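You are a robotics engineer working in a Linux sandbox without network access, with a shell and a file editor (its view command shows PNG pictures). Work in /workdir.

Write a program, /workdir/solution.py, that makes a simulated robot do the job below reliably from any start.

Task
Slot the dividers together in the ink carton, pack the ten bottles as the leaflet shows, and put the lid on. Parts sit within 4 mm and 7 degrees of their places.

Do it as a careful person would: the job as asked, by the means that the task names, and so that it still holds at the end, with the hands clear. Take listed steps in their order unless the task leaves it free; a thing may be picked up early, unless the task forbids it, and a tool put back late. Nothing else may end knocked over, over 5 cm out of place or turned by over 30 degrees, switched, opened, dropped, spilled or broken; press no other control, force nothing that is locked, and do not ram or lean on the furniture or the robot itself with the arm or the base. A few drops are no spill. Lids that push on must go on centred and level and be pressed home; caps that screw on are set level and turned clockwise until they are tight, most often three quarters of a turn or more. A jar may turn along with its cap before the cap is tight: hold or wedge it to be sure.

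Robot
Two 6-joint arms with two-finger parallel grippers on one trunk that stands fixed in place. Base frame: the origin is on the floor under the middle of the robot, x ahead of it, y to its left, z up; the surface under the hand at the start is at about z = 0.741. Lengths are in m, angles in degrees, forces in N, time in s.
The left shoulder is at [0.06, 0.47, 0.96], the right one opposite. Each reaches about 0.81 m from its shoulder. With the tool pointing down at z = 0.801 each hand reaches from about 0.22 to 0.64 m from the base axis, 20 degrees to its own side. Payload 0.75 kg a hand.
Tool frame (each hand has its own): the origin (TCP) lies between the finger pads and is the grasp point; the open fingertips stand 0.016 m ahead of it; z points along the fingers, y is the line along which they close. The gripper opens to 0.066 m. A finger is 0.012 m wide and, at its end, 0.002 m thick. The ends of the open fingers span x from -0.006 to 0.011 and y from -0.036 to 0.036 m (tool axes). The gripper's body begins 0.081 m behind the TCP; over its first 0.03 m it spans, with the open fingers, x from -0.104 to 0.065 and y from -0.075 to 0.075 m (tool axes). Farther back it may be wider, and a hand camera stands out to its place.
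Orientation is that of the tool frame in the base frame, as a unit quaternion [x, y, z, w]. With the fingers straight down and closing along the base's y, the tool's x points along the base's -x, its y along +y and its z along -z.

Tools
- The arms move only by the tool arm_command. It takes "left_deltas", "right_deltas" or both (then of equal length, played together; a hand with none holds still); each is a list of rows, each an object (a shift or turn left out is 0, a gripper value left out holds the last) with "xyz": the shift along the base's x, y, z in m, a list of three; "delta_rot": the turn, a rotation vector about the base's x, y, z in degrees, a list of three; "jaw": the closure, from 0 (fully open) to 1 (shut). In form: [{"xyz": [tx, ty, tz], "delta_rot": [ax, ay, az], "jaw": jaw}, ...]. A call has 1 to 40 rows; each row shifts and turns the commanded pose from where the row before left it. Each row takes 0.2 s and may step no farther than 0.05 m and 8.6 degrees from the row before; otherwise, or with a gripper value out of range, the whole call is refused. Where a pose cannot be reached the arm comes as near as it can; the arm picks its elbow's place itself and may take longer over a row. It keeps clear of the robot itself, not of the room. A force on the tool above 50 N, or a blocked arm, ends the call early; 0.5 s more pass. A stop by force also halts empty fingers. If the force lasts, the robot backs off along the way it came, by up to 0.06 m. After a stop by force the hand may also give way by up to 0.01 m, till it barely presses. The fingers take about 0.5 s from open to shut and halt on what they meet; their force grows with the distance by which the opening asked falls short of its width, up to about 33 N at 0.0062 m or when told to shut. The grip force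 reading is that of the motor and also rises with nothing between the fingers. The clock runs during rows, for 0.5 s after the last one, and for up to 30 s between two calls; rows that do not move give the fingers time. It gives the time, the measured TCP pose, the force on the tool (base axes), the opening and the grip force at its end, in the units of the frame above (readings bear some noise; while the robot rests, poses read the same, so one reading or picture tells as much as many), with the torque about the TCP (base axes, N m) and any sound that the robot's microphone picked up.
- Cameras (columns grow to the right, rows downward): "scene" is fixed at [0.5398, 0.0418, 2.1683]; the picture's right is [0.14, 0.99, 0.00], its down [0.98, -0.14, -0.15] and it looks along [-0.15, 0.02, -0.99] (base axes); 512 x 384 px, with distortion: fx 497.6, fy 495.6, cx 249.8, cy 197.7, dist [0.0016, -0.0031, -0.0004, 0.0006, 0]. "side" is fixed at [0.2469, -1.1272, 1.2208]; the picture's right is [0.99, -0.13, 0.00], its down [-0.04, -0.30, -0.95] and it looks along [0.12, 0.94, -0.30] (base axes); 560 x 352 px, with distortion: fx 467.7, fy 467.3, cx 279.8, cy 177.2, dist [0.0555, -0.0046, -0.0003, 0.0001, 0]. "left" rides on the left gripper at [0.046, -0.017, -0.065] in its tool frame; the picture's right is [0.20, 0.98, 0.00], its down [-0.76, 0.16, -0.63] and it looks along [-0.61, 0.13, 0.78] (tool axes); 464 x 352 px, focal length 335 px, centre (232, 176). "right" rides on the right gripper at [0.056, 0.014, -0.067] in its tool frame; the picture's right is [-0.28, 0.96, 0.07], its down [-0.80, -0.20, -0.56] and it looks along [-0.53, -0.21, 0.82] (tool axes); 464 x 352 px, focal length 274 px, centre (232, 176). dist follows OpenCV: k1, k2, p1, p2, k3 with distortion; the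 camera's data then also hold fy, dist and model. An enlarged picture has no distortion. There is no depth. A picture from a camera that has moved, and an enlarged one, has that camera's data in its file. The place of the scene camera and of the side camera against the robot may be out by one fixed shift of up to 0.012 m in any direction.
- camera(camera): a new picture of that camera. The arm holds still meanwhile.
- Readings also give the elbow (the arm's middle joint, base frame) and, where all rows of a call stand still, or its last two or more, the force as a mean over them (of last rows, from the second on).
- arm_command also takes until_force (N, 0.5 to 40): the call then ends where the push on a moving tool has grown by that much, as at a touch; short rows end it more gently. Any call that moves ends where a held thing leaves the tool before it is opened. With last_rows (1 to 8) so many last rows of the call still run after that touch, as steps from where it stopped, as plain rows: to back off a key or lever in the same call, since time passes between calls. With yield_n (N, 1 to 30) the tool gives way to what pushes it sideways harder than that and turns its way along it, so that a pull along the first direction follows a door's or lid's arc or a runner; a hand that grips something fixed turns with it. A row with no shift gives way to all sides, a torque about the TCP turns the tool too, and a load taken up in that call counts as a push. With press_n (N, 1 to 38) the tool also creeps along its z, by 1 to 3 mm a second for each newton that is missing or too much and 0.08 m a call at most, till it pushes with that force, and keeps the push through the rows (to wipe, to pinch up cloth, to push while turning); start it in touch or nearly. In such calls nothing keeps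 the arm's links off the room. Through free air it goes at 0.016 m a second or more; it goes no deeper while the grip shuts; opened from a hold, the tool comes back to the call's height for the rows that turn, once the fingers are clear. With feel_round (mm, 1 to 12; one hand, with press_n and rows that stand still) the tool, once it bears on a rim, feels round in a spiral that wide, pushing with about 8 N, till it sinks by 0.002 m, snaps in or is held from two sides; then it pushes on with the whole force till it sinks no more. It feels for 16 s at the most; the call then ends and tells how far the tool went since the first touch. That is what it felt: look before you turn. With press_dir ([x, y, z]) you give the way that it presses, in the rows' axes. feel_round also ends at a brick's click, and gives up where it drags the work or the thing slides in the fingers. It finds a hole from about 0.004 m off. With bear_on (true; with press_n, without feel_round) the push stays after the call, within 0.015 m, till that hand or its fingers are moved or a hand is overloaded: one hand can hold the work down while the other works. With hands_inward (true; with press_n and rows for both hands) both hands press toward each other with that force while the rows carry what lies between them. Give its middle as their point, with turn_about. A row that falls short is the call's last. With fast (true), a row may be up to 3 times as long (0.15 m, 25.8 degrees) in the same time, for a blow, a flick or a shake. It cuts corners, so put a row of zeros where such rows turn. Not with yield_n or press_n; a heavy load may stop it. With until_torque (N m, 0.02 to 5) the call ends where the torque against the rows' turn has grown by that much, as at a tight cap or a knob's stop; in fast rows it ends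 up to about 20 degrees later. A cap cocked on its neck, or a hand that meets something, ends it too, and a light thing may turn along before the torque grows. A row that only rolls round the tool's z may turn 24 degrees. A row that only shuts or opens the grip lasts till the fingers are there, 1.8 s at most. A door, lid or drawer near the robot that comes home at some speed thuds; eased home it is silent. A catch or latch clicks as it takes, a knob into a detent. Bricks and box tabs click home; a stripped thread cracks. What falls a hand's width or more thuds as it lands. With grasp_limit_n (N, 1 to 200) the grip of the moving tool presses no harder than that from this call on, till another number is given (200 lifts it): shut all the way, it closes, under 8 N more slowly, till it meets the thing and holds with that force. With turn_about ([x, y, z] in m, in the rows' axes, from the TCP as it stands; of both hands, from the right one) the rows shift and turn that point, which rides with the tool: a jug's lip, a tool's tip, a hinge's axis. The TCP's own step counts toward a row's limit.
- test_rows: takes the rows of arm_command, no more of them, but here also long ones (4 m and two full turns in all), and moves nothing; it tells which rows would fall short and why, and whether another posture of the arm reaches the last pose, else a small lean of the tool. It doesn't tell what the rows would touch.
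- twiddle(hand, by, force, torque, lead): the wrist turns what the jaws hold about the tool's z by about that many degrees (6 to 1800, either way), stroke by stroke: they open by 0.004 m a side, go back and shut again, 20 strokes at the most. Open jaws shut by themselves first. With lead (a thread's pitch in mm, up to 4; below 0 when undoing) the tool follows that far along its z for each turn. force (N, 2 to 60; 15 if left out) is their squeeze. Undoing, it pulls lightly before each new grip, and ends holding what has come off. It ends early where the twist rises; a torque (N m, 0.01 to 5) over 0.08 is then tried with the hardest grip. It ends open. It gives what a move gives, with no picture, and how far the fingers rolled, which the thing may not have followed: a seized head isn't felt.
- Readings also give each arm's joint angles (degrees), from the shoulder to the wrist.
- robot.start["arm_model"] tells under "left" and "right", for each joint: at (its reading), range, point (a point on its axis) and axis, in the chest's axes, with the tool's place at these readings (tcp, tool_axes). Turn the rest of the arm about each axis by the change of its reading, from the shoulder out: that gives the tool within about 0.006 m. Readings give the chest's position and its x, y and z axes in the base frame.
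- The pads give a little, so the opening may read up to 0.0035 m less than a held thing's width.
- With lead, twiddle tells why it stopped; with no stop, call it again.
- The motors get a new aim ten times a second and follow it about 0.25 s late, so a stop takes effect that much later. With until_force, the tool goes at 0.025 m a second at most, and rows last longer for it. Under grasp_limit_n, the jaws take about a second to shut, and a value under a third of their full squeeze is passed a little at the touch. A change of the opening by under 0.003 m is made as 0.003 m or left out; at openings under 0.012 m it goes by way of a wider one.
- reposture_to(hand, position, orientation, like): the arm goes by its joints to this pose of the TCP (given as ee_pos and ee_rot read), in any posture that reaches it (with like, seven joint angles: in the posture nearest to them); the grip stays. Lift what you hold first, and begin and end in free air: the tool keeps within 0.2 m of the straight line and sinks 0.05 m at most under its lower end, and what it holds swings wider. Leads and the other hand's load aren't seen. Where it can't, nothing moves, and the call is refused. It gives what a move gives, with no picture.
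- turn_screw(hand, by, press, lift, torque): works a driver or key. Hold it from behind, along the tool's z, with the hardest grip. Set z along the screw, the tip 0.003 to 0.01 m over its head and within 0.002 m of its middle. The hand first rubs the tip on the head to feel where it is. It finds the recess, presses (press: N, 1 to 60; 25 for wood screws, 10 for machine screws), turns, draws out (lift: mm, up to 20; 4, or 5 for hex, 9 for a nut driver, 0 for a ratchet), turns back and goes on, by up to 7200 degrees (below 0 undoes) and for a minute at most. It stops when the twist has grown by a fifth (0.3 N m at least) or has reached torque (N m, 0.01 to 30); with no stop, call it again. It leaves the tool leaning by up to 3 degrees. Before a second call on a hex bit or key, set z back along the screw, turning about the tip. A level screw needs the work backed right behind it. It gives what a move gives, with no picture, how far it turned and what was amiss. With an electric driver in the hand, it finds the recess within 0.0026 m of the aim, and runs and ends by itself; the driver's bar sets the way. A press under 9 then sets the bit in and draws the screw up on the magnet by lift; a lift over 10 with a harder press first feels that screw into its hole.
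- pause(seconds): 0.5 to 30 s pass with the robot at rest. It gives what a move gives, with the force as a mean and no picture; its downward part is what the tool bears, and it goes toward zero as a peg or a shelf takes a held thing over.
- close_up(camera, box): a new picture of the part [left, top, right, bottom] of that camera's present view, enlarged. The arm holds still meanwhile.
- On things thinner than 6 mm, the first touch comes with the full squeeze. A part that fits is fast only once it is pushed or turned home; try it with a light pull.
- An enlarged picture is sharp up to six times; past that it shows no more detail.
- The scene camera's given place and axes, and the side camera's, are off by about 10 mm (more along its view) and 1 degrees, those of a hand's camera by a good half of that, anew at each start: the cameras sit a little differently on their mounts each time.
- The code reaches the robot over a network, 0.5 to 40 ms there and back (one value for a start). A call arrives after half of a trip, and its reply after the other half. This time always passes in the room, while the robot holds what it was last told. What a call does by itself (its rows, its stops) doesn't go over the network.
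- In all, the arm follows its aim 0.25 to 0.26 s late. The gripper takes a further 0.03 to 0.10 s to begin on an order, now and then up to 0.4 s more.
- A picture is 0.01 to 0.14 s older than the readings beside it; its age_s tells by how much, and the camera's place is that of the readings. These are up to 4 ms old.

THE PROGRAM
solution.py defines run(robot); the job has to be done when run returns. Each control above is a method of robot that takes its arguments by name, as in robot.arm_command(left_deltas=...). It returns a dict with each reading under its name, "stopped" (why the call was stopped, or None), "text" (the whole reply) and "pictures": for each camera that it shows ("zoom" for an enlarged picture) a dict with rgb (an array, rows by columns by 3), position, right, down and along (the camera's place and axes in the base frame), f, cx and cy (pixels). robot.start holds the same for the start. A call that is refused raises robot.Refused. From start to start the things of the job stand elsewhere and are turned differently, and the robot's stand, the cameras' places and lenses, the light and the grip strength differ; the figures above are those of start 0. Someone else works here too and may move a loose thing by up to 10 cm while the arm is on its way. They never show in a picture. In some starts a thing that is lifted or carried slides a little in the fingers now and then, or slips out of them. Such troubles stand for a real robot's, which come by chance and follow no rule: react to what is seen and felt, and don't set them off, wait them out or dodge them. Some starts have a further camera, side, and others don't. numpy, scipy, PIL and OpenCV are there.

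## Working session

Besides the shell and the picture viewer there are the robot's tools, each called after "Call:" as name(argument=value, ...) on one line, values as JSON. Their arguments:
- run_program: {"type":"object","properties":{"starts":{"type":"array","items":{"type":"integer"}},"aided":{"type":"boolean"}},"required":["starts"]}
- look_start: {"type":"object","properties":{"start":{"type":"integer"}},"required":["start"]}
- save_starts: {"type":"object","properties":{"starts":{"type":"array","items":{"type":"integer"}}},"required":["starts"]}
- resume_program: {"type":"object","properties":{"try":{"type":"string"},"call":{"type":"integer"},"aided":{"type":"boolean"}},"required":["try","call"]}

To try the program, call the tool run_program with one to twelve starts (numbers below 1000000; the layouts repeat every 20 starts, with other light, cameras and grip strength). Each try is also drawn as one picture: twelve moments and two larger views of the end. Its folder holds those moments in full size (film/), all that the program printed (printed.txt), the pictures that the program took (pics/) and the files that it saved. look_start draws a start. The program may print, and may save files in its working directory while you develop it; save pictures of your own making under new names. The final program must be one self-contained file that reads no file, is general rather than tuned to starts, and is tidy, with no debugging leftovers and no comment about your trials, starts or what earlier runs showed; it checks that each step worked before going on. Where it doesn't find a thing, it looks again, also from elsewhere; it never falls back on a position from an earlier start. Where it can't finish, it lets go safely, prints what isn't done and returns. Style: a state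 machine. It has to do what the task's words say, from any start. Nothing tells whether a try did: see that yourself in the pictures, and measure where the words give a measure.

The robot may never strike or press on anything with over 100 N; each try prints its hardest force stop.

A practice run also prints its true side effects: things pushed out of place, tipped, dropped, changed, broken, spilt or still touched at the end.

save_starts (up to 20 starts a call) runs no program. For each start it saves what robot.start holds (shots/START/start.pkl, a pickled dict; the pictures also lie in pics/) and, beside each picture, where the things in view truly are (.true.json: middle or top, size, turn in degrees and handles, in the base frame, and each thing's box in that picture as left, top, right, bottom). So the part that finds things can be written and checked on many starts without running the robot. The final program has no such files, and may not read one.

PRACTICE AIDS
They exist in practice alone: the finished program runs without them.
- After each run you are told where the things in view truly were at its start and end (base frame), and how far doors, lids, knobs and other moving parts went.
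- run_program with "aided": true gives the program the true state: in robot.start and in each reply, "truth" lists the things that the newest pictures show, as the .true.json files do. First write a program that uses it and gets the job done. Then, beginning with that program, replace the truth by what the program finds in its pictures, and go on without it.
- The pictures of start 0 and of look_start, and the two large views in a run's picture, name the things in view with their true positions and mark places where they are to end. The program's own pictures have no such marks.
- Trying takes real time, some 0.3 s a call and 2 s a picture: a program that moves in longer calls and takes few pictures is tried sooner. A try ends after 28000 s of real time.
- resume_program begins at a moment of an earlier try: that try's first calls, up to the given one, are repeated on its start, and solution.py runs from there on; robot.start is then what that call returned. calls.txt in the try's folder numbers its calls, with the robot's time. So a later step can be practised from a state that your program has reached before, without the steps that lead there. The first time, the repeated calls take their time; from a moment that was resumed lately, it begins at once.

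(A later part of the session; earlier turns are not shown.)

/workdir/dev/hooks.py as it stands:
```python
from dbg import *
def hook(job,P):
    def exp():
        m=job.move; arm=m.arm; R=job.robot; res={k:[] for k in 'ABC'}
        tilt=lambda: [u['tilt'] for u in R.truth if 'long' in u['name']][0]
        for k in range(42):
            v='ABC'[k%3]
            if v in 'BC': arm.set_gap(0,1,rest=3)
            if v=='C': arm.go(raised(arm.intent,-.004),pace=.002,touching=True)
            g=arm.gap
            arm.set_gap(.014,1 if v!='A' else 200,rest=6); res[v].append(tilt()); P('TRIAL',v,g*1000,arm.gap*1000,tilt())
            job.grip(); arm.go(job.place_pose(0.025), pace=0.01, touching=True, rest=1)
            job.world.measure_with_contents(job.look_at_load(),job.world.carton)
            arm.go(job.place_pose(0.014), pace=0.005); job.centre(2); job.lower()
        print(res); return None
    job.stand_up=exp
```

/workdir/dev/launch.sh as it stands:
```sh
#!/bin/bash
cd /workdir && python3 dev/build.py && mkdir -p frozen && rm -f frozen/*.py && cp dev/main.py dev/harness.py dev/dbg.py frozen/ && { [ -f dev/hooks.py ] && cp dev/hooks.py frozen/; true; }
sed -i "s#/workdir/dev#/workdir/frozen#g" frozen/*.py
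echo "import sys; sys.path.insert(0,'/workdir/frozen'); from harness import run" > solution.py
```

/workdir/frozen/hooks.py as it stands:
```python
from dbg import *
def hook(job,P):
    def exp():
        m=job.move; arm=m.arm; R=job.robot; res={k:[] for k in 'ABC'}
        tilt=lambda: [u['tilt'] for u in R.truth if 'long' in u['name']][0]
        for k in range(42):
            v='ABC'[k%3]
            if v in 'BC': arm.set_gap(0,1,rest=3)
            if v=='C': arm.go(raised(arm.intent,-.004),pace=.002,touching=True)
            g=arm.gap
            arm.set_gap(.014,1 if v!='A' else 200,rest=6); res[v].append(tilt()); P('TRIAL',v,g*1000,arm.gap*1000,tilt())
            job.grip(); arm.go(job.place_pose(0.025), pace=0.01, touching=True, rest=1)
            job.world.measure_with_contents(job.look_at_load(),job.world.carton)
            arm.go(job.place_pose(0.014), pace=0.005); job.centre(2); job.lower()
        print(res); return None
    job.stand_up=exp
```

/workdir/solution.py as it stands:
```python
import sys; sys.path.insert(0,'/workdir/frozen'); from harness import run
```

```bash
cd /workdir && cat src/70_job.py
```

```text
# --------------------------------------------------------------------------- the state machine

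MOST_SETBACKS, MOST_DETOURS, MOST_TRIES = 8, 12, 9
SEEKING_PLACES = [(x, side * y) for side in (1, -1)
                  for x, y in ((0.5, 0.5), (0.3, 0.35), (0.3, 0.1), (0.55, 0.15), (0.75, 0.2))]
CALIBRATION_VIEWS = np.array([(0.24, 10, 0, 0), (0.16, 0, 0, 80), (0.16, 20, 20, -80), (0.14, 35, -20, 30),
                              (0.12, 10, -15, -130), (0.12, 30, 15, 130), (0.10, 15, 0, 0)]) * [1, DEG, DEG, DEG]
SECOND_VIEWS = np.array([(0.12, 10, 15, 60), (0.14, 20, -15, -60)]) * [1, DEG, DEG, DEG]
SLIPS = np.vstack([shift([0, -0.008, 0.008, 0], 0, [0, 0, 0, 0.008]), turn("y", np.array([-12, 12, -24, 24]) * DEG)])
SKEW = 17 * DEG

SEATED = spread(1, 1, 1.5, 1, 1, 0.7)
ON_EDGE = spread(1, 2, 0.3, 0.3, 0.3, 1)
TOTTERING = spread(1, 1, 1, 5, 0.5, 0.5)
HOISTED = spread(2, 2, 6, 5, 2, 2)
IN_PLACE = spread(3.8, 3.8, 3.8, 6, 6, 6)


class Job:
    """Each state is a method that does one step, checks it and returns the next state."""

    def __init__(self, robot):
        self.robot, self.world = robot, World()
        left, right = self.arms = [Arm(robot, self.world, side) for side in ("left", "right")]
        left.partner, right.partner = right, left
        self.cameras = Cameras(robot, self.world, self.arms)
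        self.planner = Planner(self.world, self.arms)
        self.inks = self.left_end = self.overview = None
        self.calibrated = self.carton_placed = self.rack_placed = False
        self.move = self.origin = self.helper = self.steadying_grip = None
        self.skew = self.tries = self.setbacks = self.detours = 0

    def run(self, state):
        while state:
            try:
                state = state()
            except (Setback, self.robot.Refused) as setback:
                print(f"Setback: {setback}.")
                self.setbacks += 1
                state = self.recover if self.setbacks <= MOST_SETBACKS else self.give_up

    # What is to be done.

    def steps(self):
        """The leaflet's steps: for each the parts that it takes and their seats in the carton."""
        world, sized = self.world, self.world.sized
        steps = [([world.long_divider], sized(0, 0, [FLOOR]))]
        for slots in (SLOTS[:2], SLOTS[2:]):
            steps.append((world.short_dividers, sized(slots, 0, FLOOR) @ turn("z", np.pi / 2)))
        for column, ink in zip(range(2, -3, -1), np.repeat(self.inks, (2, 1, 2))):
            steps.append((world.bottles_of(ink), sized(self.left_end * column * CELL_PITCH, [-21.8, 21.8], FLOOR)))
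        return steps + [([world.lid], sized(0, 0, [FLOOR + BOTTLE_HEIGHT + WALL - LID_SIZE[2]]))]

    def next_step(self):
        """The loose parts and the empty seats of the first step that is not done."""
        for parts, seats in self.steps():
            empty = [seat for seat in seats
                     if not any(part.seat is not None and norm(part.seat - seat) < 0.01 for part in parts)]
            if empty:
                return [part for part in parts if part.seat is None], np.array(empty)
        return [], []

    # Looking.

    def use(self, arm):
        for other in self.arms:
            if other not in (arm, self.helper):
                other.park()

    def sight(self, arm, thing):
        """Whether a thing is about where it is thought to be; if need be, it is looked at from other sides."""
        world, holder = self.world, self.world.holder_of(thing)
        second_looks = (self.cameras.close_look(arm, raised(thing.pose, 0.05), *view) for view in SECOND_VIEWS)
        for picture in filter(None, itertools.chain([self.cameras.from_hand(arm)], second_looks)):
            if world.measure_with_contents(picture, holder)[thing]:
                return holder is not world.rack or world.slide_along(picture, thing)
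        return False

    def survey(self):
        """Checks from above that the things on the table are still there, and looks for the others."""
        world = self.world
        self.use(None)
        self.overview = picture = self.cameras.overview()
        for thing in world.riders(world.table):
            if thing is not world.leaflet and world.measure(picture, thing, NUDGED, SHOVED) == 0:
                world.lose(thing)
        world.search(picture)
        self.inks = self.inks or world.read_leaflet(picture)
        return self.seek if self.calibrated else self.calibrate

    def calibrate(self):
        """Each hand looks at the things near it from many sides, which shows up its errors."""
        world = self.world
        for arm in self.arms:
            self.use(arm)
            things = [thing for thing in [world.carton, world.rack, world.lid] + world.bottles if thing.found]
            things.sort(key=lambda thing: norm((thing.pose - SHOULDERS[arm.side])[:2, 3]) - thing.shape.extent)
            near, learnt = [thing for thing in things if self.planner.nearest_arm(thing) is arm] or things[:2], 0
            for thing, view in zip(itertools.cycle(near), np.tile(CALIBRATION_VIEWS, (2, 1))):
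                picture = self.cameras.close_look(arm, raised(thing.pose, 0.05), *view, with_fingers=learnt < 2)
                learnt += bool(picture and world.learn_camera(picture))
                if learnt == len(CALIBRATION_VIEWS):
                    break
            if learnt < 3:
                raise Setback(f"the {arm.side} camera does not show what the scene camera shows")
        world.trace_table(self.overview)
        self.calibrated = True
        return self.seek

    def seek(self):
        """Looks with the hands' cameras for whatever the scene camera has not shown."""
        world = self.world

        def missing():
            return [thing for thing in world.things if not thing.found and thing is not world.rack]

        for x, y in SEEKING_PLACES if world.last_loss is None else [world.last_loss] + SEEKING_PLACES:
            if missing() or not self.inks:
                arm = self.arms[int(y < 0)]
                self.use(arm)
                picture = self.cameras.close_look(arm, world.table.pose @ shift(x, y, 0.03), 0.25, 100 * (x - 0.2) * DEG)
                if picture:
                    world.search(picture)
                    self.inks = self.inks or world.read_leaflet(picture)
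        if missing() or not self.inks:
            raise Setback(f"not found: {', '.join(thing.name for thing in missing()) or 'the order of the inks'}")
        return self.carry if self.is_holding() else self.choose

    # Choosing the next move.

    def choose(self):
        world, planner = self.world, self.planner
        self.dismiss_helper()
        self.move, self.tries, planner.variety = None, 0, max(self.setbacks - 1, 0)
        if self.detours > MOST_DETOURS:
            return self.give_up
        if not self.carton_placed:
            return self.choose_work_place
        if world.long_divider.seat is None:
            self.left_end = np.sign(world.carton.pose[:2, 0] @ [0.3, 1])
        parts, seats = self.next_step()
        if not len(seats):
            return self.finish
        if not parts:
            raise Setback("the bottles on the table are not those of the leaflet")
        if parts == world.short_dividers:
            return self.choose_first_short
        moves = [move for part in parts if (move := planner.best_move(part, world.carton.frame, seats))]
        self.move = min(moves, key=lambda move: move.cost) if moves else planner.detour(parts, world.carton.pose @ seats)
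        if not self.move:
            raise Setback(f"no {parts[0].name} is within reach")
        return self.inspect

    def choose_work_place(self):
        """Before it is packed, the carton is put where both hands can work in it."""
        world, planner = self.world, self.planner
        place, in_the_way = planner.work_place()
        if not in_the_way and np.allclose(place, world.carton.local):
            self.carton_placed = True
            return self.choose
        self.move = (planner.move_aside(in_the_way[0], reserved=place) if in_the_way
                     else planner.best_move(world.carton, world.table, place[None])
                     or planner.detour([world.carton], place[None]))
        if not self.move:
            raise Setback("the carton cannot be brought within reach")
        return self.inspect

    def choose_first_short(self):
        """Until a short divider crosses it, the slightest jolt topples the long one; so both hands work."""
        plans = []
        for part, seat in itertools.product(*self.next_step()):
            move = self.planner.best_move(part, self.world.carton.frame, seat[None])
            if move:
                cost, grip = self.planner.steadying(move)
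                plans.append((move.cost + min(cost, 100), move, grip))
        if not plans:
            raise Setback("no short divider is within reach")
        cost, self.move, self.steadying_grip = min(plans, key=lambda plan: plan[0])
        return self.steady if cost < 100 else self.inspect

    def steady(self):
        """The other hand sets its fingers close on both sides of the long divider."""
        divider, helper = self.world.long_divider, self.move.arm.partner
        self.use(helper)
        helper.travel(divider.pose @ self.steadying_grip @ shift(z=-APPROACH), gap=FULL_GAP, rest=1)
        if not self.sight(helper, divider):
            self.world.lose(divider)
            raise Setback("the long divider is not where it was")
        self.helper = helper
        helper.reach(self.planner.stance(divider) @ self.steadying_grip, 0.028)
        helper.set_gap(0.007)
        return self.inspect

    def dismiss_helper(self):
        helper, self.helper = self.helper, None
        if helper:
            helper.set_gap(0.024)
            helper.withdraw()

    # Taking a thing up.

    def grasp_pose(self):
        return self.planner.stance(self.move.thing) @ self.move.symmetry @ self.move.grip

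    def inspect(self):
        """Looks at the thing from just before the grasp, as it may have been moved."""
        arm, thing, planned = self.move.arm, self.move.thing, self.grasp_pose()
        self.use(arm)
        arm.travel(planned @ shift(z=-APPROACH), gap=FULL_GAP, rest=1)
        if not self.sight(arm, thing):
            self.world.lose(thing)
            raise Setback(f"the {thing.name} is not where it was")
        if norm((self.grasp_pose() - planned)[:3, 3]) > 0.01:
            self.detours += 1
            return self.choose
        return self.pull_rack if self.world.holder_of(thing) is self.world.rack and not self.rack_placed else self.grasp

    def pull_rack(self):
        """A rack that stands right by the robot's body is drawn out a little, by the divider in it."""
        move, arm, rack, pull = self.move, self.move.arm, self.world.rack, self.planner.rack_pull()
        self.rack_placed = True
        if not pull.any():
            return self.grasp
        arm.reach(self.grasp_pose(), move.handling.opening)
        arm.set_gap(0.006)
        start, play = arm.pose, 0.005 * unit(pull)
        arm.go(shift(*pull + play) @ arm.intent, pace=0.006)
        arm.go(shift(*-play) @ arm.intent, pace=0.003)
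        rack.put(self.world.table, shift(*step_between(start, arm.pose)[:2]) @ rack.local, SPOTTED)
        arm.set_gap(move.handling.opening)
        arm.withdraw()
        return self.choose

    def grasp(self):
        move, goal = self.move, self.grasp_pose()
        lean = (move.thing.pose @ move.symmetry @ move.grip - goal)[:3, 3]
        move.arm.reach(shift(*lean) @ goal, move.handling.opening)
        if norm(lean) > 1.5 * MM:
            move.arm.settle(goal, tolerance=1 * MM, tries=3)
        self.origin = (self.world.holder_of(move.thing), goal @ inv(move.grip))
        self.grip()
        return self.take_up

    def grip(self):
        """Shuts the fingers; the thing then rides with the hand, squared up between the pads."""
        move = self.move
        move.arm.set_gap(0, move.handling.force)
        move.thing.put(move.arm.tool, inv(move.grip), move.handling.play, move.grip)
        self.feel_load()

    def take_up(self):
        """Lifts the thing. A divider that sticks in its slot would take the rack along."""
        arm, rack, (holder, origin) = self.move.arm, self.world.rack, self.origin
        arm.go(raised(arm.intent, 0.022), pace=0.008, touching=True)
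        self.feel_load()
        if holder is rack:
            self.world.measure(self.cameras.from_hand(arm), rack, NUDGED, HOISTED)
            if (inv(rack.pose) @ origin)[2, 3] < (RACK_FLOOR - 7) * MM:
                arm.go(origin @ self.move.grip, pace=0.005, touching=True)
                self.let_go()
                self.world.lose(rack)
                raise Setback("the rack came up with the divider")
        arm.go(raised(origin @ self.move.grip, CARRYING_HEIGHT))
        return self.carry

    def is_holding(self):
        move = self.move
        return (move is not None and move.thing.frame.parent is move.arm.tool
                and move.handling.width / 4 < move.arm.gap < move.handling.width + 3 * MM)

    def feel_load(self):
        if not self.is_holding():
            raise Setback(f"the {self.move.thing.name} is not in the fingers")

    def look_at_load(self):
        """Finds out how the thing sits in the fingers, as it may have slid or swung between them."""
        move = self.move
        self.feel_load()
        picture = self.cameras.from_hand(move.arm)
        if self.world.measure_afresh(picture, move.thing, move.arm.tool, SLIPS @ inv(move.grip), 0.08,
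                                     move.handling.play, move.grip) == 0:
            raise Setback(f"the {move.thing.name} does not sit in the fingers as it should")
        return picture

    # Putting a thing in its place.

    def target(self):
        """Where the held thing is to go; a seat moves with the dividers that border it."""
        move, offset = self.move, np.zeros(3)
        top = (move.place @ self.world.sized(z=CARD_HEIGHT))[:, 3]
        for divider in self.world.dividers:
            frame = divider.frame
            if divider.seat is not None and frame.parent is move.base and abs(inv(frame.nominal)[1] @ top) < 0.03:
                offset += frame.nominal[:3, 1] * ((inv(frame.nominal) - inv(frame.local))[1] @ top) / 2
        return move.base.pose @ shift(*offset * (move.thing is not self.world.lid)) @ move.place @ turn("z", self.skew)

    def place_pose(self, lift=0.0):
        """The tool pose that has the held thing so far above its place."""
        return raised(self.target() @ inv(self.move.thing.local), lift)

    def lift(self):
        return self.move.thing.pose[2, 3] - self.target()[2, 3]

    def entry(self):
        """The lift at which the held thing meets the carton's rim."""
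        if self.move.seat is None:
            return 0.0
        return CARTON_SIZE[2] * MM * self.world.scale - self.move.seat[2, 3]

    def is_in_place(self, tolerance):
        miss = to_step(inv(self.move.base.pose @ self.move.place) @ self.move.thing.pose)
        return np.all(np.abs(miss * [1, 1, 1, 1, 1, self.move.thing not in self.world.bottles]) < tolerance)

    def look_at_carton(self, picture):
        if self.move.seat is not None and self.world.measure_with_contents(picture, self.world.carton)[self.world.carton] == 0:
            raise Setback("the carton is not where it was")

    def watch(self):
        """The other hand's camera sees the load and the carton in one picture."""
        watcher = self.move.arm.partner
        picture = (self.cameras.from_hand(watcher) if self.helper
                   else self.cameras.close_look(watcher, raised(self.target(), self.entry()), 0.17, 50 * DEG))
        if picture:
            self.look_at_carton(picture)
            self.world.measure(picture, self.move.thing, SEATED)

    def centre(self, tries):
        self.move.arm.settle(self.place_pose(), self.move.thing.local[:3, 3], tries=tries)

    def carry(self):
        """The long divider is brought in askew, which leaves its ends much more room at the rim."""
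        arm, height, self.skew = self.move.arm, CARRYING_HEIGHT - self.move.place[2, 3], 0.0
        self.feel_load()
        if self.move.thing is self.world.long_divider:
            self.skew = min((-SKEW, SKEW), key=lambda skew: arm.strain(
                raised(self.target() @ turn("z", skew) @ self.move.grip, height)))
        arm.travel(self.place_pose(height), room=0.008)
        return self.align

    def align(self):
        move = self.move
        self.look_at_load()
        move.arm.go(self.place_pose(self.entry() + 0.034), pace=0.01)
        if move.thing is self.world.lid:
            self.watch()
        move.arm.go(self.place_pose(self.entry() + 0.017), pace=0.007, rest=1)
        picture = self.look_at_load()
        if move.thing is not self.world.lid:
            self.look_at_carton(picture)
        if move.seat is not None and (move.thing is self.world.lid or self.tries > 1):
            self.watch()
            self.use(move.arm)
        move.arm.go(self.place_pose(self.entry() + 0.005), pace=0.005)
        if move.seat is not None:
            self.centre(1 if self.skew else 6)
        return self.lower

    def lower(self):
        """Goes down in short steps, steering back over the place. Where it gains nothing, it wiggles."""
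        move, entry = self.move, self.entry()
        is_long = move.thing is self.world.long_divider
        aim, trim, stuck = self.lift(), np.zeros(2), False
        while self.lift() > (entry - 0.02 if self.skew else 2.5 * MM if stuck or is_long else 1.2 * MM):
            before = self.lift()
            at_rim = before > entry - 0.008
            if stuck and before - aim > (0.009 if at_rim else 0.011 + 0.002 * min(self.tries, 5)):
                return self.back_off if at_rim or self.tries % 3 == 2 else self.ease
            aim = min(aim - 0.002, max(before - (0.006 if at_rim or stuck else 0.011), 0.0005))
            goal = move.arm.swayed(self.place_pose(aim), trim)
            if stuck and move.seat is not None and before - aim > 0.006:
                move.arm.wiggle(goal)
            else:
                move.arm.go(goal, pace=0.003 if at_rim else 0.005, touching=True)
            self.feel_load()
            trim = np.clip(trim + 0.4 * (self.target() - move.thing.pose)[:2, 3], -2.5 * MM, 2.5 * MM)
            stuck = before - self.lift() < 0.3 * (before - aim)
        return self.straighten if self.skew else self.stand_up if is_long else self.release

    def straighten(self):
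        """Turned straight inside the carton, the long divider brings the two into line by its ends."""
        for self.skew in (0.5 * self.skew, 0.0):
            self.move.arm.go(self.place_pose(self.lift()), touching=True, rest=1)
            self.look_at_carton(self.look_at_load())
        self.centre(3)
        return self.lower

    def count_try(self):
        self.tries += 1
        if self.tries > MOST_TRIES:
            raise Setback(f"the {self.move.thing.name} does not go in")

    def ease(self):
        """Parts that have wedged one another come free when the push is taken off."""
        self.count_try()
        wedged = self.lift()
        for rise in (0.006, 0.012, 0.018):
            if self.lift() < wedged + 0.003:
                self.move.arm.go(self.place_pose(wedged + rise), pace=0.005, touching=True, rest=1)
        self.world.measure_with_contents(self.look_at_load(), self.world.carton)
        return self.lower

    def back_off(self):
        self.move.arm.go(self.place_pose(self.entry() + 0.045), pace=0.01)
        self.count_try()
        return self.carry

    def stand_up(self):
        """The long divider stands on its edge only if it is let go without any load on it.

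        The fingers stay close on both sides until it is seen to stand.
        """
        move, world = self.move, self.world
        arm, divider = move.arm, move.thing
        arm.set_gap(0.014, rest=6)
        divider.put(move.base, inv(move.base.pose) @ raised(divider.pose, -self.lift()), TOTTERING)
        if (world.measure_with_contents(self.cameras.from_hand(arm), world.carton)[divider]
                and self.is_in_place(spread(6, 1.5 + 0.2 * self.tries, 2, 2.5, 1, 0.8 + 0.1 * self.tries))):
            return self.release
        self.grip()
        arm.go(self.place_pose(0.025), pace=0.01, touching=True, rest=1)
        self.count_try()
        self.look_at_load()
        arm.go(self.place_pose(0.014), pace=0.005)
        self.centre(3)
        return self.lower

    def release(self):
        move = self.move
        arm, thing = move.arm, move.thing
        if thing is self.world.lid and self.is_holding():
            arm.go(self.place_pose(-0.012), pace=0.004, touching=True)
            if self.lift() < -0.006:
                raise Setback("there is nothing under the lid")
            arm.go(self.place_pose(), pace=0.004, touching=True)
        arm.set_gap(move.handling.opening)
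        if move.seat is None:
            anchor = self.world.bottle_side if thing.is_lying else IDENTITY
            thing.put(move.base, on_ground(thing.pose @ anchor) @ inv(anchor), 2 * NUDGED + KNOWN, anchor)
        else:
            thing.put(move.base, move.place, ON_EDGE if thing is self.world.long_divider else SEATED)
        arm.withdraw()
        return self.verify

    def verify(self):
        move = self.move
        if not self.sight(move.arm, move.thing):
            self.world.lose(move.thing)
            raise Setback(f"the {move.thing.name} is not where it was put")
        if move.seat is None:
            self.detours += 1
            self.carton_placed |= move.thing is self.world.carton
        elif self.is_in_place(IN_PLACE):
            move.thing.seat, self.setbacks, self.detours = move.seat, 0, 0
        else:
            raise Setback(f"the {move.thing.name} does not sit right")
        return self.choose

    # After a setback, and at the end.

    def let_go(self):
        self.move.arm.set_gap(self.move.handling.opening)
        self.world.lose(self.move.thing)
        self.move.arm.withdraw()

    def put_back(self):
        """Returns the held thing to where it was taken from."""
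        if self.is_holding():
            arm, goal = self.move.arm, self.origin[1] @ inv(self.move.thing.local)
            arm.rise()
            arm.travel(raised(goal, CARRYING_HEIGHT), room=0.008)
            arm.go(raised(goal, 0.04), pace=0.01)
            arm.go(raised(goal, 0.02), pace=0.007)
            arm.settle(goal, self.move.thing.local[:3, 3])
            arm.wiggle(goal)
            self.let_go()
        return self.recover

    def recover(self):
        """Gets the working hand clear, so that everything can be looked at again."""
        move = self.move
        if self.is_holding():
            move.arm.rise()
            return self.put_back if self.setbacks % 3 == 0 or self.tries > MOST_TRIES else self.survey
        if move and move.thing.frame.parent is move.arm.tool:
            if self.is_in_place(spread(5, 5, 70, 10, 10, 10)):
                return self.release
            self.world.lose(move.thing)
        if move:
            move.arm.set_gap(max(move.arm.gap, move.handling.opening))
            move.arm.rise()
        self.dismiss_helper()
        return self.survey

    def give_up(self):
        """Puts down what is in the hand and takes the hands away, as far as each of that can be done."""
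        for step in [self.put_back, self.dismiss_helper, *(step for arm in self.arms for step in (arm.rise, arm.park))]:
            try:
                step()
            except (Setback, self.robot.Refused) as setback:
                print(f"Setback: {setback}.")
        return self.report

    def finish(self):
        self.use(None)
        return self.report

    def report(self):
        world = self.world
        left = [part.name for part in world.dividers + world.bottles + [world.lid] if part.seat is None]
        print(f"Not done, not in place: {', '.join(left)}." if left else "The carton is packed and its lid is on.")


def run(robot):
    job = Job(robot)
    job.run(job.survey)
```

```bash
cd /workdir && cat src/50_arm.py && cat dev/harness.py
```

```text
# ------------------------------------------------------------------------------------- the arms

JOINT_SIGNS = {"left": np.array([-1, 1, 1, -1, 1, -1]), "right": np.ones(6)}
LOWEST_JOINTS = np.array([-110, -70, 36, -125, 20, -165]) * DEG
HIGHEST_JOINTS = np.array([110, 68, 160, 125, 112, 165]) * DEG
FULL_GAP, APPROACH = 0.066, 0.07
PLATFORM_FRONT, PLATFORM_TOP, COLUMN_RADIUS = 0.179, 0.83, 0.112
TOOL_PLAY = spread(0.2, 0.2, 0.2, 0.05, 0.05, 0.05)


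class Setback(Exception):
    """A step did not go as planned."""


def camera_pose(shot):
    pose = np.eye(4)
    pose[:3] = np.column_stack([shot["right"], shot["down"], shot["along"], shot["position"]])
    return to_pose(to_step(pose))


def gap_between(balls, others):
    distances = norm(balls[0][..., None, :] - others[0], axis=-1)
    return np.min(distances - balls[1][:, None] - others[1], axis=(-2, -1))


class Arm:
    """One arm with its hand and camera. Poses that go in or out are true ones, not readings."""

    def __init__(self, robot, world, side):
        self.robot, self.world, self.side, self.partner = robot, world, side, None
        belief = world.belief
        self.joints = ToolFrame(belief, Frame(belief, None, SHOULDERS[side], spread(10, 4, 1.5, 0.4, 0.4, 0)))
        self.tool = Frame(belief, self.joints, IDENTITY, TOOL_PLAY)
        self.take_readings(robot.start)
        self.command = SHOULDERS[side] @ joint_frames(self.joints.reading)[-1]
        self.camera = Frame(belief, self.tool, inv(self.command) @ camera_pose(robot.start["pictures"][side]),
                            spread(5, 5, 8, 0.7, 0.7, 0.7))
        self.command[:3, :3] = POINTING_DOWN[:3, :3]
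        self.wish = joints_for(inv(SHOULDERS[side]) @ self.command)
        self.heading, self.sag = np.zeros(6), np.array([0, -0.5, 0, 0, 0, 0]) * DEG
        self.slack = np.array([0.09, 1.25, 0.33, 0.08, 0.22, 0.09]) * DEG

    @property
    def pose(self):
        return self.tool.pose

    @property
    def intent(self):
        """Where the tool would come to rest if nothing were in its way."""
        return self.joints.frames_at(self.wish)[-1]

    def take_readings(self, reply):
        angles = np.delete(reply[f"{self.side}_joint angles"], 2) * DEG * JOINT_SIGNS[self.side]
        tool = joint_frames(angles)[-1]
        tool[:3, 3] = reply[f"{self.side}_ee_pos"] - SHOULDERS[self.side][:3, 3]
        self.joints.reading, self.gap = joints_for(tool), reply[f"{self.side}_finger_gap"]
        self.world.belief.reset(self.tool.span, TOOL_PLAY)

    # What the arm can do.

    def strain(self, poses):
        """A cost that grows toward the joints' limits, and is infinite beyond them."""
        q = self.joints.reading_for(poses)
        room = np.minimum(q - LOWEST_JOINTS, HIGHEST_JOINTS - q)
        return np.where(np.all(room > 0, axis=-1), np.sum(ramp(room, 20 * DEG, 0) ** 2, axis=-1), np.inf)

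    def bearing(self, poses):
        """The direction of places as seen from the shoulder."""
        way = poses[..., :2, 3] - SHOULDERS[self.side][:2, 3]
        return np.arctan2(way[..., 1], way[..., 0])

    def body(self, gap):
        """The hand as balls in the tool frame: their centres and radii."""
        fingers = finger_points(gap).reshape(-1, 3)
        balls = [(x, y, -93, 15) for x in (-12, 12) for y in range(-64, 65, 16)]
        balls += [(-10, 0, -125, 35), (0, 0, -160, 35), (0, 0, -200, 40),
                  (-60, 0, -125, 22), (-85, 0, -118, 29), (-100, 0, -110, 28)]
        balls = np.vstack([np.multiply(balls, MM), np.r_[(self.camera.nominal @ shift(z=-0.012))[:3, 3], 0.02]])
        return np.vstack([fingers, balls[:, :3]]), np.r_[np.zeros(len(fingers)), balls[:, 3]]

    def balls(self, reading):
        """The hand and the forearm at these joint readings, as balls in the base frame."""
        frames, (centres, radii) = self.joints.frames_at(reading), self.body(0)
        forearm = np.linspace(frames[2][:3, 3], frames[3][:3, 3], 8)
        return np.vstack([carry(frames[-1], centres[radii > 0]), forearm]), np.r_[radii[radii > 0], np.full(8, 0.04)]

    def clearance(self, poses, gap, solids):
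        """The least distance from the hand, at each of these poses, to the table, the solids and the robot.

        The robot guards its own body by the commanded pose, not by the true one.
        """
        centres, radii = self.body(gap)
        points = carry(poses, centres)
        aims = self.joints.reading_for(poses) + self.sag + self.slack * (np.arange(6) == 1)
        x, y, z = np.moveaxis(carry(SHOULDERS[self.side] @ joint_frames(aims)[-1], centres), -1, 0)
        distances = [points[..., 2] - self.world.table.pose[2, 3], self.world.distance(points, solids),
                     np.maximum(x - PLATFORM_FRONT, z - PLATFORM_TOP),
                     np.hypot(x - SHOULDERS[self.side][0, 3], y - SHOULDERS[self.side][1, 3]) - COLUMN_RADIUS]
        return np.min(np.min(distances, axis=0) - radii, axis=-1)

    def elbow_room(self, poses, solids):
        """The open hand's clearance, also from the other arm as that stands now."""
        centres, radii = self.body(FULL_GAP)
        apart = gap_between((carry(poses, centres), radii), self.partner.balls(self.partner.joints.reading))
        return np.minimum(self.clearance(poses, FULL_GAP, solids), apart)

    def hulls(self):
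        """Convex parts of the arm, for what they hide from a camera."""
        frames, cube = self.joints.frames_at(self.joints.reading), np.column_stack(grid(*[(-1, 1)] * 3))
        parts = [np.vstack([carry(a, 0.04 * cube), carry(b, 0.04 * cube)])
                 for a, b in itertools.pairwise([frames[1], frames[2], frames[3], self.pose @ shift(z=-0.13)])]
        for middle, half in (((0, 0, -93), (30, 77, 14)), ((-75, 0, -115), (43, 24, 28))):
            parts.append(carry(self.pose, (middle + cube * half) * MM))
        return parts + [carry(self.camera.pose @ shift(z=-0.012), 0.014 * cube)]

    def fingers(self):
        return [carry(self.pose, finger) for finger in finger_points(self.gap)]

    # Moving.

    def drive(self, wishes, gap=None, rest=0, **options):
        """Sends rows for the joint readings that are wished, allowing for each joint's sag and friction."""
        rows = []
        for wish in wishes:
            self.heading = np.where(np.abs(wish - self.wish) > 0.03 * DEG, np.sign(wish - self.wish), self.heading)
            command = SHOULDERS[self.side] @ joint_frames(wish + self.sag + self.heading * self.slack)[-1]
            step = step_between(self.command, command)
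            parts = 1 + int(max(norm(step[:3]) / 0.049, norm(step[3:]) / (8.5 * DEG)))
            rows += [{"xyz": (step[:3] / parts).tolist(), "delta_rot": (step[3:] / parts / DEG).tolist()}] * parts
            self.wish, self.command = wish, command
        rows += [{}] * rest
        if gap is not None:
            rows[0] = dict(rows[0], jaw=float(np.clip(1 - gap / FULL_GAP, 0, 1)))
        for first in range(0, len(rows), 40):
            reply = self.robot.arm_command(**{f"{self.side}_deltas": rows[first:first + 40]}, **options)
            self.take_readings(reply)
            trouble = reply["stopped"] or next((key for key in reply if "out of reach" in key), None)
            if trouble:
                self.wish, self.heading = self.joints.reading, np.zeros(6)
                self.command = SHOULDERS[self.side] @ joint_frames(self.wish)[-1]
                raise Setback(f"the {self.side} arm stopped: {trouble}")

    def learn(self, start, wishes):
        """Corrects sag and friction by how far a free move missed.

        Only the shoulder's friction is large enough to be told from its sag.
        """
        miss, heading = self.wish - self.joints.reading, self.heading[1]
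        one_way = np.all(np.diff(wishes[:, 1], prepend=start[1]) * heading > -0.03 * DEG)
        followed = one_way and (self.joints.reading - start)[1] * heading > 0.3 * DEG
        miss[1] *= followed or miss[1] * heading > 0
        slack = np.clip(self.slack[1] + 0.3 * miss[1] * heading, 0.9 * DEG, 1.7 * DEG)
        miss[1] -= (slack - self.slack[1]) * heading
        self.sag, self.slack[1], self.wish = self.sag + miss, slack, self.joints.reading

    def readings_along(self, start, end, pace):
        step = step_between(start, end)
        count = 1 + int(max(norm(step[:3]) / pace, norm(step[3:]) / (6 * DEG)))
        parts = np.outer(np.arange(1, count + 1) / count, step)
        poses = to_pose(parts) @ start
        poses[:, :3, 3] = start[:3, 3] + parts[:, :3]
        return self.joints.reading_for(poses)

    def follow(self, readings, touching=False, **options):
        """Leads the joints through these readings. Free moves teach how far they trail their aim."""
        if np.isnan(readings).any():
            raise Setback(f"a pose is out of the {self.side} arm's reach")
        start = self.joints.reading
        self.drive(readings, **options)
        if not touching:
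            if norm(step_between(self.pose, self.intent)[:3]) > 0.03:
                raise Setback(f"the {self.side} arm is held back")
            self.learn(start, np.array(readings))

    def go(self, goal, pace=0.025, **options):
        """Goes in a straight line; pace is the length of a row."""
        self.follow(self.readings_along(self.intent, goal, pace), **options)

    def swayed(self, pose, offset):
        """The pose in which the waist and the wrist, which have little friction, shift a load by a level offset."""
        out, aside = turn("z", -self.bearing(pose))[:2, :2] @ offset
        radius = norm((pose - SHOULDERS[self.side])[:2, 3])
        return self.joints.frames_at(self.joints.reading_for(pose) + [aside / radius, 0, 0, 0, -out / 0.25, 0])[-1]

    def wiggle(self, goal, width=1.5 * MM):
        """Goes to a pose that is near, while the load is swayed to all sides."""
        poses = [self.swayed(goal, width * np.sin([2 * phase, phase])) for phase in np.linspace(0, 2 * np.pi, 13)]
        self.follow(self.joints.reading_for(np.array(poses)), touching=True)

    def settle(self, goal, tip=np.zeros(3), tolerance=0.6 * MM, tries=5):
        """Nudges a point of the tool frame to where it is at the goal, at the height that it has.

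        The shoulder, which has by far the most friction, stays as it is.
        """
        allowed = np.r_[tolerance, tolerance, spread(0, 0, 1.2, 0.8, 0.8, 0.4)[2:]]
        reluctance = np.diag((np.array([1.5, 0.01, 1, 1.5, 1.5, 2]) * DEG) ** -2.0)
        for _ in range(tries):
            miss = step_between(self.pose @ shift(*tip), goal @ shift(*tip)) * [1, 1, 0, 1, 1, 1]
            if norm(miss[:2]) > 0.02:
                raise Setback(f"the {self.side} arm is held back")
            if np.all(np.abs(miss) < allowed * [1, 1, 1, 1.5, 1.5, 1]):
                return
            twists = joint_twists(self.joints.frames_at(self.joints.reading))
            jacobian = own_steps(shift(*carry(self.pose, tip)[0]), twists) / allowed[:, None]
            nudge = np.linalg.solve(jacobian.T @ jacobian + reluctance, jacobian.T @ (miss / allowed))
            self.follow([self.wish + 0.8 * nudge])

    def reach(self, goal, gap):
        """Goes to a grasp; the last part of the way runs along the fingers."""
        if np.any(np.abs(to_step(inv(self.pose) @ goal @ shift(z=-APPROACH))) > spread(20, 20, 20, 10, 10, 10)):
            self.travel(goal @ shift(z=-APPROACH))
        self.go(goal @ shift(z=-0.045), gap=gap)
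        self.go(goal @ shift(z=-0.027), pace=0.01)
        self.settle(goal @ shift(z=-0.027), tolerance=2 * MM)
        self.go(goal @ shift(z=-0.005), pace=0.01)
        self.go(goal, pace=0.005)
        self.settle(goal, tolerance=1 * MM, tries=3)

    def withdraw(self):
        self.wish = self.joints.reading
        self.go(self.pose @ shift(z=-0.03), pace=0.01)
        self.go(self.pose @ shift(z=0.03 - APPROACH), gap=FULL_GAP, rest=1)

    def travel(self, goal, room=0.015, **options):
        """Goes to a pose in free air, over whatever stands between."""
        start, held = self.intent, self.world.riders(self.tool)
        solids, routes = self.world.solids(*held), []
        for rise, inward in itertools.product((0, 0.02, 0.04, 0.07, 0.11), (0, 25 * DEG)):
            level = max(start[2, 3], goal[2, 3]) + rise
            ends = [raised(end, min(level - end[2, 3], 2 * rise)) for end in (start, goal)]
            up, down = self.readings_along(start, ends[0], 0.03), self.readings_along(ends[1], goal, 0.03)
            swing = self.joints.reading_for(ends[1]) - up[-1]
            if np.isnan(np.vstack([up, swing, down])).any():
                continue
            count = 2 + int(np.max((np.abs(swing) + 2 * inward) / (np.array([4, 4, 6, 6, 6, 7]) * DEG)))
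            share = np.arange(1, count + 1)[:, None] / count
            across = up[-1] + share * swing + np.sin(np.pi * share) * inward * np.array([0, -0.8, 1, 0, -0.2, 0])
            poses = self.joints.frames_at(across)[-1]
            clearance = self.elbow_room(poses, solids).min()
            for thing in held:
                skin = carry(poses @ thing.frame.local, self.world.scale * skin_of(thing.shape))
                clearance = min(clearance, self.world.distance(skin, solids).min())
            routes.append((clearance, np.vstack([up, across, down]) if rise else across))
            if clearance >= room:
                break
        clearance, readings = max(routes, key=lambda route: route[0], default=(0, None))
        if clearance <= 2 * MM:
            raise Setback(f"the {self.side} arm has no free way")
        self.follow(readings, **options)

    def rise(self):
        """Goes straight up until the hand and its load are above the things."""
        height = self.world.table.pose[2, 3] + 0.17 - self.pose[2, 3]
        if height > 0:
            self.wish = self.joints.reading
            readings = self.readings_along(self.pose, raised(self.pose, height), 0.01)
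            readings = readings[np.isfinite(readings).all(axis=1)]
            if len(readings):
                self.follow(readings, touching=True)

    def park(self):
        """Goes to the robot's side, clear of the other arm and of the scene camera's view."""
        side = np.sign(SHOULDERS[self.side][1, 3])
        goal = shift(0.22, 0.68 * side, 1.03) @ turn("z", 0.9 * side) @ POINTING_DOWN
        if norm(step_between(self.pose, goal)[:3]) > 0.06:
            self.travel(goal, room=0.04)

    def set_gap(self, gap, force=200, rest=1):
        self.drive([self.wish], gap=gap, rest=rest, grasp_limit_n=force)

    def viewpoint(self, place, distance=0.2, tilt=0.0, swerve=0.0, roll=0.0):
        """A pose from which the camera sees a place past the fingers, as near to the wish as may be."""
        farther, tilts, share = grid((0, 0.04, 0.08, 0.14, 0.22), np.arange(-20, 61, 10) * DEG, (1, 0.6, 0.2))
        poses = (shift(*place[:3, 3]) @ turn("z", self.bearing(place)) @ turn("y", -tilts)
                 @ turn("x", swerve * share) @ POINTING_DOWN @ turn("z", roll * share)
                 @ shift(0.36 * (distance + farther) - 0.03, 0, -distance - farther))
        cost = (self.strain(poses) + 8 * farther + 2 * np.abs(tilts - tilt) + 2 * (1 - share)
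                + np.where(self.elbow_room(poses, self.world.solids()) > 0.05, 0, np.inf))
        return poses[cost.argmin()] if np.isfinite(cost.min()) else None


class Cameras:
    """Takes pictures, with the robot's own parts marked in them."""

    def __init__(self, robot, world, arms):
        self.robot, self.world, self.arms = robot, world, arms
        self.scene = Frame(world.belief, None, camera_pose(robot.start["pictures"]["scene"]),
                           spread(12, 12, 20, 1, 1, 1))

    def shot(self, camera, left=0.0, top=0.0, part=1.0):
        """An enlarged part of a camera's view, given in shares of its width and height."""
        height, width = self.robot.start["pictures"][camera]["rgb"].shape[:2]
        box = [round(left * width), round(top * height), round((left + part) * width), round((top + part) * height)]
        return self.robot.close_up(camera=camera, box=box)["pictures"]["zoom"]

    def develop(self, shot, frame):
        picture = Picture(shot, frame)
        for arm in self.arms:
            doubt = np.sqrt(np.diag(self.world.belief.cov)[arm.camera.span][:3].max())
            for hull in arm.fingers() + ([] if frame is arm.camera else arm.hulls()):
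                picture.cover(hull, 1.2 * MM + 1.5 * doubt)
        return picture

    def from_hand(self, arm, with_fingers=False):
        shot = self.shot(arm.side)
        arm.joints.reading = joints_for(inv(SHOULDERS[arm.side]) @ camera_pose(shot) @ inv(arm.camera.nominal))
        if with_fingers:
            self.world.measure(Picture(shot, arm.camera), Thing(self.world, "fingers", OPEN_FINGERS, arm.tool))
        return self.develop(shot, arm.camera)

    def close_look(self, arm, place, *view, with_fingers=False):
        """Takes a hand to a viewpoint for a picture of a place; None if it has no such viewpoint."""
        goal = None if self.world.riders(arm.tool) else arm.viewpoint(place, *view)
        if goal is None:
            return None
        arm.travel(goal, room=0.04, gap=FULL_GAP, rest=1)
        return self.from_hand(arm, with_fingers)

    def overview(self):
        """The scene camera's whole view at nearly three times its plain sharpness."""
        corners = itertools.product((0, 0.328, 0.656), repeat=2)
        tiles = [self.shot("scene", left, top, 0.344) for left, top in corners]
        return self.develop(stitch(self.shot("scene"), tiles), self.scene)
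import os; os.environ['OMP_NUM_THREADS']=os.environ['OPENBLAS_NUM_THREADS']='1'
import sys,re,glob,pickle,time,traceback; sys.path[:0]=['/workdir/dev','/workdir']
from dbg import *
np.set_printoptions(precision=1,suppress=True,linewidth=200,floatmode='fixed')
U=spread(1,1,1,1,1,1)
class Done(BaseException): pass
Handling.__new__.__defaults__=(BETWEEN_PADS,)
class Rec:
    def __init__(s,robot): s.r=robot; s.start=robot.start; s.Refused=robot.Refused; s.f=open('replies.pkl','wb'); pickle.dump(robot.start,s.f); s.n=0; s.t=0; s.truth=[]; s.last={}
    def __getattr__(s,name):
        def call(**kw):
            r=getattr(s.r,name)(**kw); pickle.dump((name,kw,r),s.f); s.f.flush(); s.n+=1; s.t=r.get('time',s.t); s.truth=r.get('truth',[])
            if 'time' in r: s.last=r
            return r
        return call
class Replay:
    class Refused(Exception): pass
    def __init__(s,d,upto=1e9): s.f=open(d+'/replies.pkl','rb'); s.start=pickle.load(s.f); s.n=0; s.t=0; s.truth=[]; s.upto=upto; s.last={}
    def __getattr__(s,name):
        def call(**kw):
            try: n,k,r=pickle.load(s.f)
            except EOFError: raise Done
            if n!=name or s.n>=s.upto or k.get('camera')!=kw.get('camera'): raise Done
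            s.n+=1; s.t=r.get('time',s.t); s.truth=r.get('truth',[])
            if 'time' in r: s.last=r
            return r
        return call
def shapes():
    d={k:v for k,v in vars(main).items() if isinstance(v,Shape)}; d.update(BOTTLES); d.update({'f'+k:v for k,v in FALLEN_BOTTLES.items()}); return d
def save(job,R,state,out):
    os.makedirs(out+'/ck',exist_ok=True); f=out+'/ck/%03d_%.1f_%s.pkl'%(R.n,R.t,state)
    if glob.glob(out+'/ck/%03d_*'%R.n): return
    names={id(v):k for k,v in shapes().items()}
    class Pk(pickle.Pickler):
        def persistent_id(s,o): return 'robot' if o is R else names.get(id(o)) or ('none' if isinstance(o,Picture) and job.calibrated else None)
    with open(f,'wb') as h: pickle.dump((R.n,state,[R.last.get(s+'_ee_pos') for s in('left','right')],vars(R).get('origin')),h); Pk(h).dump(job)
def load(f,R):
    S=shapes()
    class Un(pickle.Unpickler):
        def persistent_load(s,p): return R if p=='robot' else S.get(p)
    h=open(f,'rb'); R.n,state,_,origin=pickle.load(h); R.origin=origin or os.path.abspath(os.path.dirname(f)+'/..')
    R.last=R.start; R.t=R.start['time']; R.start=pickle.load(open(R.origin+'/replies.pkl','rb')); job=Un(h).load(); fresh=Job(R)
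    for a,b in [(job,fresh),(job.world,fresh.world),(job.cameras,fresh.cameras),(job.planner,fresh.planner),*zip(job.arms,fresh.arms),*zip(job.world.things,fresh.world.things)]:
        for k,v in vars(b).items(): vars(a).setdefault(k,v)
    return job,state
def find_ck(start):
    for f in sorted(glob.glob('/workdir/runs/*/ck/*.pkl'),key=lambda f:(abs(float(os.path.basename(f).split('_')[1])-start['time']),f))[:60]:
        pos=pickle.load(open(f,'rb'))[2]
        if pos[0] is not None and norm(np.subtract(pos,[start[s+'_ee_pos'] for s in('left','right')]))<.002: return f
    raise RuntimeError('no checkpoint')
def go(R,out='.',show=(),hook=None,ck=None,keep=None):
    first=None
    if R.start.get('time',0)>0 and not ck: ck=find_ck(R.start); print('resumed',ck)
    if ck: job,first=load(ck,R)
    else: job=Job(R)
    log=open(out+'/log.txt','w'); w=job.world; P=lambda *a: print(re.sub(r'(?<=\S) +',' ',' '.join(map(str,a))).replace('[ ','[').replace('-0.0','0').replace('.0 ',' ').replace('.0]',']'),file=log,flush=True); pend=[]
    os.makedirs(out+'/ov',exist_ok=True)
    def flush():
        for n,p,bad in pend:
            if bad or n in show: cv2.imwrite(out+'/ov/%03d.png'%n,overlay(w,p,k=2 if p.rgb.shape[1]<700 else 1))
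        pend.clear()
    def wrap(cls,name,after=None,before=None):
        if not hasattr(cls,name): return
        f=getattr(cls,name)
        def g(s,*a,**k):
            b=before(s,*a,**k) if before else None; r=f(s,*a,**k)
            if after: after(s,r,b,*a,**k)
            return r
        g.__name__=name; setattr(cls,name,g)
    def rel(t):
        m=job.move; T=m.base.pose@m.place; e=step_between(T,t.pose); C=m.base.pose[:3,:3].T; s='est %s'%(np.r_[C@e[:3],C@e[3:]]/U)
        c=[u for u in R.truth if 'carton' in u['name']]; us=[u for u in R.truth if u['name'].split()[-1]==t.name.split()[-1]]
        if c and us and m.seat is not None:
            h=us[0]['size'][2]/2; u=min(us,key=lambda u:norm(u['centre']-(t.pose@shift(z=h))[:3,3]-(c[0]['centre']-(w.carton.pose@shift(z=.031))[:3,3])))
            s+=' true-est %s tilt %s'%((C@(np.subtract(u['centre'],c[0]['centre'])-((t.pose@w.sized(z=(BOTTLE_HEIGHT if 'bottle' in t.name else CARD_HEIGHT)/2))-w.carton.pose@w.sized(z=CARTON_SIZE[2]/2))[:3,3]))*1000,u['tilt'])
        return s
    for name,f in list(vars(Job).items()):
        if name in 'choose_work_place take_up straighten ease put_back pull_rack steady choose_first_short stand_up survey seek calibrate choose inspect grasp carry align lower back_off release verify recover finish press give_up read_leaflet look_closer place_carton final_check set_down'.split():
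            def aft(s,r,b,name=name):
                flush(); m=s.move; x=''
                if name.startswith('choose') and m and r in(s.inspect,s.steady): x='%s %s cost %.1f at %s -> %s %s q %s'%(m.arm.side,m.thing.name,m.cost,m.thing.pose[:2,3]*1000,'seat' if m.seat is not None else 'table',np.r_[m.place[:2,3]*1000,yaw_of(m.place)/DEG],m.arm.joints.reading_for(m.base.pose@m.place@m.grip)/DEG)+' tilt %.0f'%(180-tilt_of(m.grip)/DEG)
                if name in ('straighten','stand_up','align','lower','verify','press'): x=rel(m.thing)
                if name=='survey': x='missing %s %s'%([t.name for t in w.things if not t.found],s.inks)
                if name=='calibrate': x='L %.1f '%(w.scale*220)+' '.join(str(w.belief.mean[A.joints.span]/DEG) for A in s.arms)
                P('%d t%.0f %s>%s %s'%(R.n,R.t,name.upper(),getattr(r,'__name__',r),x))
            wrap(Job,name,aft,lambda s,name=name: keep and save(s,R,name,keep))
    wrap(Cameras,'develop',lambda s,r,b,*a,**k: pend.append([R.n,r,False]))
    last=[None]
    wrap(World,'match',lambda s,r,b,*a,**k: last.__setitem__(0,r))
    def meas(s,r,b,p,t,*a,**k):
        m=last[0]
        if m:
            J=s.relation(p,t); P('    see',R.n,t.name,'q%.2f n%d'%(r or m.quality,m.count),to_step(inv(b)@inv(p.frame.pose)@t.pose)/U,'sd',np.sqrt(np.abs(np.diag(J@s.belief.cov@J.T)))[:6]/U,'' if r else 'FAIL')
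            if not r and pend: pend[-1][2]=True
    for nm in ('measure','measure_afresh'): wrap(World,nm,meas,lambda s,p,t,*a,**k: inv(p.frame.pose)@t.pose)
    wrap(World,'learn_camera',lambda s,r,b,*a: P('  learnt',R.n,r))
    wrap(World,'align',lambda s,r,b,*a: P('  attempt',R.n))
    wrap(Arm,'drive',lambda s,r,b,*a,**k: P('      mv',R.n,s.side[0],s.pose[:3,3]*1000,'off',step_between(s.intent,s.pose)/U,'lead',(s.wish+s.sag+s.heading*s.slack-s.joints.reading)/DEG,''.join('-0+'[int(h)+1] for h in s.heading),'gap %.1f'%(s.gap*1000),'F',np.array(R.last[s.side+'_force'])),lambda *a,**k: flush())
    main.print=lambda *a: (P('PRINT',R.n,*a),print(R.n,*a))
    if hook: hook(job,P)
    try: job.run(*([getattr(job,first)] if first else [job.survey]))
    except Done: pass
    except Exception: P(traceback.format_exc()); print(traceback.format_exc()[-600:])
    flush(); return job
try: from hooks import hook
except ImportError: hook=None
def run(robot):
    R=Rec(robot); t=time.process_time(); job=go(R,keep='.',hook=hook); w=job.world
    print('packed',sum(t.seat is not None for t in w.things),'cpu %.0f'%(time.process_time()-t))
    for cam in ('side','scene'):
        if cam in robot.start['pictures']:
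            c=robot.start['pictures'][cam]; d=raised(w.carton.pose,.05)[:3,3]-c['position']; z=d@c['along']; H,W=c['rgb'].shape[:2]
            u=c['cx']+c['f']*(d@c['right'])/z; v=c['cy']+c['f']*(d@c['down'])/z; k=.17*c['f']/z
            robot.close_up(camera=cam,box=[max(0,int(u-k)),max(0,int(v-k*.7)),min(W,int(u+k)),min(H,int(v+k*.7))])
if __name__=='__main__':
    os.makedirs('/tmp/rp',exist_ok=True); show=[int(x) for x in sys.argv[2:]]
    go(Replay(sys.argv[1],max(show) if show else 1e9),'/tmp/rp',show,keep=sys.argv[1] if os.environ.get('KEEP') else None)
```

```bash
cd /workdir && sed -i 's/    job.stand_up=exp/    Job.stand_up=lambda s: exp()/' dev/hooks.py && dev/launch.sh && tail -3 dev/hooks.py
```

```text
2138 lines
            arm.go(job.place_pose(0.014), pace=0.005); job.centre(2); job.lower()
        print(res); return None
    Job.stand_up=lambda s: exp()
```

Call:
resume_program(try="024_start204", call=128, aided=true)

```text
start 204: the program ran to its end; ended at 702 s after 456 calls; force stops 0; side effects: none; picture: runs/026_start204/film.png
truly, at the start (base frame, m): ink carton middle [0.466, 0.138, 0.761], turned 83.0 degrees; long divider middle [0.372, 0.425, 0.765], turned -98.0 degrees; short divider middle [0.237, 0.447, 0.765], turned -99.0 degrees; short divider middle [0.271, 0.441, 0.765], turned 81.0 degrees; short divider middle [0.304, 0.436, 0.765], turned 81.0 degrees; short divider middle [0.338, 0.431, 0.765], turned 81.0 degrees; ink bottle middle [0.285, 0.203, 0.771], turned 129.0 degrees; ink bottle middle [0.589, -0.183, 0.771], turned 160.0 degrees; ink bottle middle [0.425, -0.05, 0.771], turned 33.0 degrees; ink bottle middle [0.491, -0.237, 0.771], turned -37.0 degrees; ink bottle middle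 [0.505, -0.186, 0.771], turned 60.0 degrees; ink bottle middle [0.327, 0.089, 0.771], turned -109.0 degrees; ink bottle middle [0.404, -0.371, 0.771], turned 117.0 degrees; ink bottle middle [0.378, -0.204, 0.771], turned 103.0 degrees; ink bottle middle [0.319, -0.038, 0.771], turned -171.0 degrees; ink bottle middle [0.527, -0.047, 0.771], turned 86.0 degrees
truly, at the end (base frame, m): ink carton middle [0.364, 0.009, 0.761], turned -150.0 degrees; long divider middle [0.363, 0.009, 0.762], turned 31.0 degrees; short divider middle [0.381, 0.019, 0.762], turned 118.0 degrees; short divider middle [0.346, -0.002, 0.762], turned 120.0 degrees; short divider middle [0.31, -0.023, 0.762], turned 120.0 degrees; short divider middle [0.417, 0.04, 0.762], turned 120.0 degrees; ink bottle middle [0.225, 0.183, 0.748], turned 107.0 degrees; ink bottle middle [0.447, 0.032, 0.775], turned -160.0 degrees; ink bottle middle [0.425, -0.05, 0.771], turned 33.0 degrees; ink bottle middle [0.491, -0.237, 0.771], turned -37.0 degrees; ink bottle middle [0.505, -0.186, 0.771], turned 60.0 degrees; ink bottle middle [0.423, 0.07, 0.775], turned -80.0 degrees; ink bottle middle [0.408, 0.012, 0.775], turned 148.0 degrees; ink bottle middle [0.378, -0.204, 0.771], turned 103.0 degrees; ink bottle middle [0.289, -0.155, 0.771], turned -170.0 degrees; ink bottle middle [0.527, -0.047, 0.771], turned 86.0 degrees
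resumed /workdir/runs/024_start204/ck/128_232.3_stand_up.pkl
225 Setback: the left arm stopped: stopped in row 4 (left hand): the held thing left the tool; the commanded pose is now the measured one.
357 Setback: the left arm is held back.
428 Setback: the left arm stopped: stopped in row 1 (left hand): the held thing left the tool; the commanded pose is now the measured one.
503 Setback: no red bottle is within reach.
514 Setback: no red bottle is within reach.
524 Setback: no red bottle is within reach.
534 Setback: no red bottle is within reach.
544 Setback: no red bottle is within reach.
554 Setback: no red bottle is within reach.
564 Setback: no red bottle is within reach.
574 Setback: no red bottle is within reach.
584 Setback: no red bottle is within reach.
584 Not done, not in place: blue bottle, blue bottle, blue bottle, blue bottle, red bottle, black bottle, black bottle, lid.
packed 8 cpu 56
```

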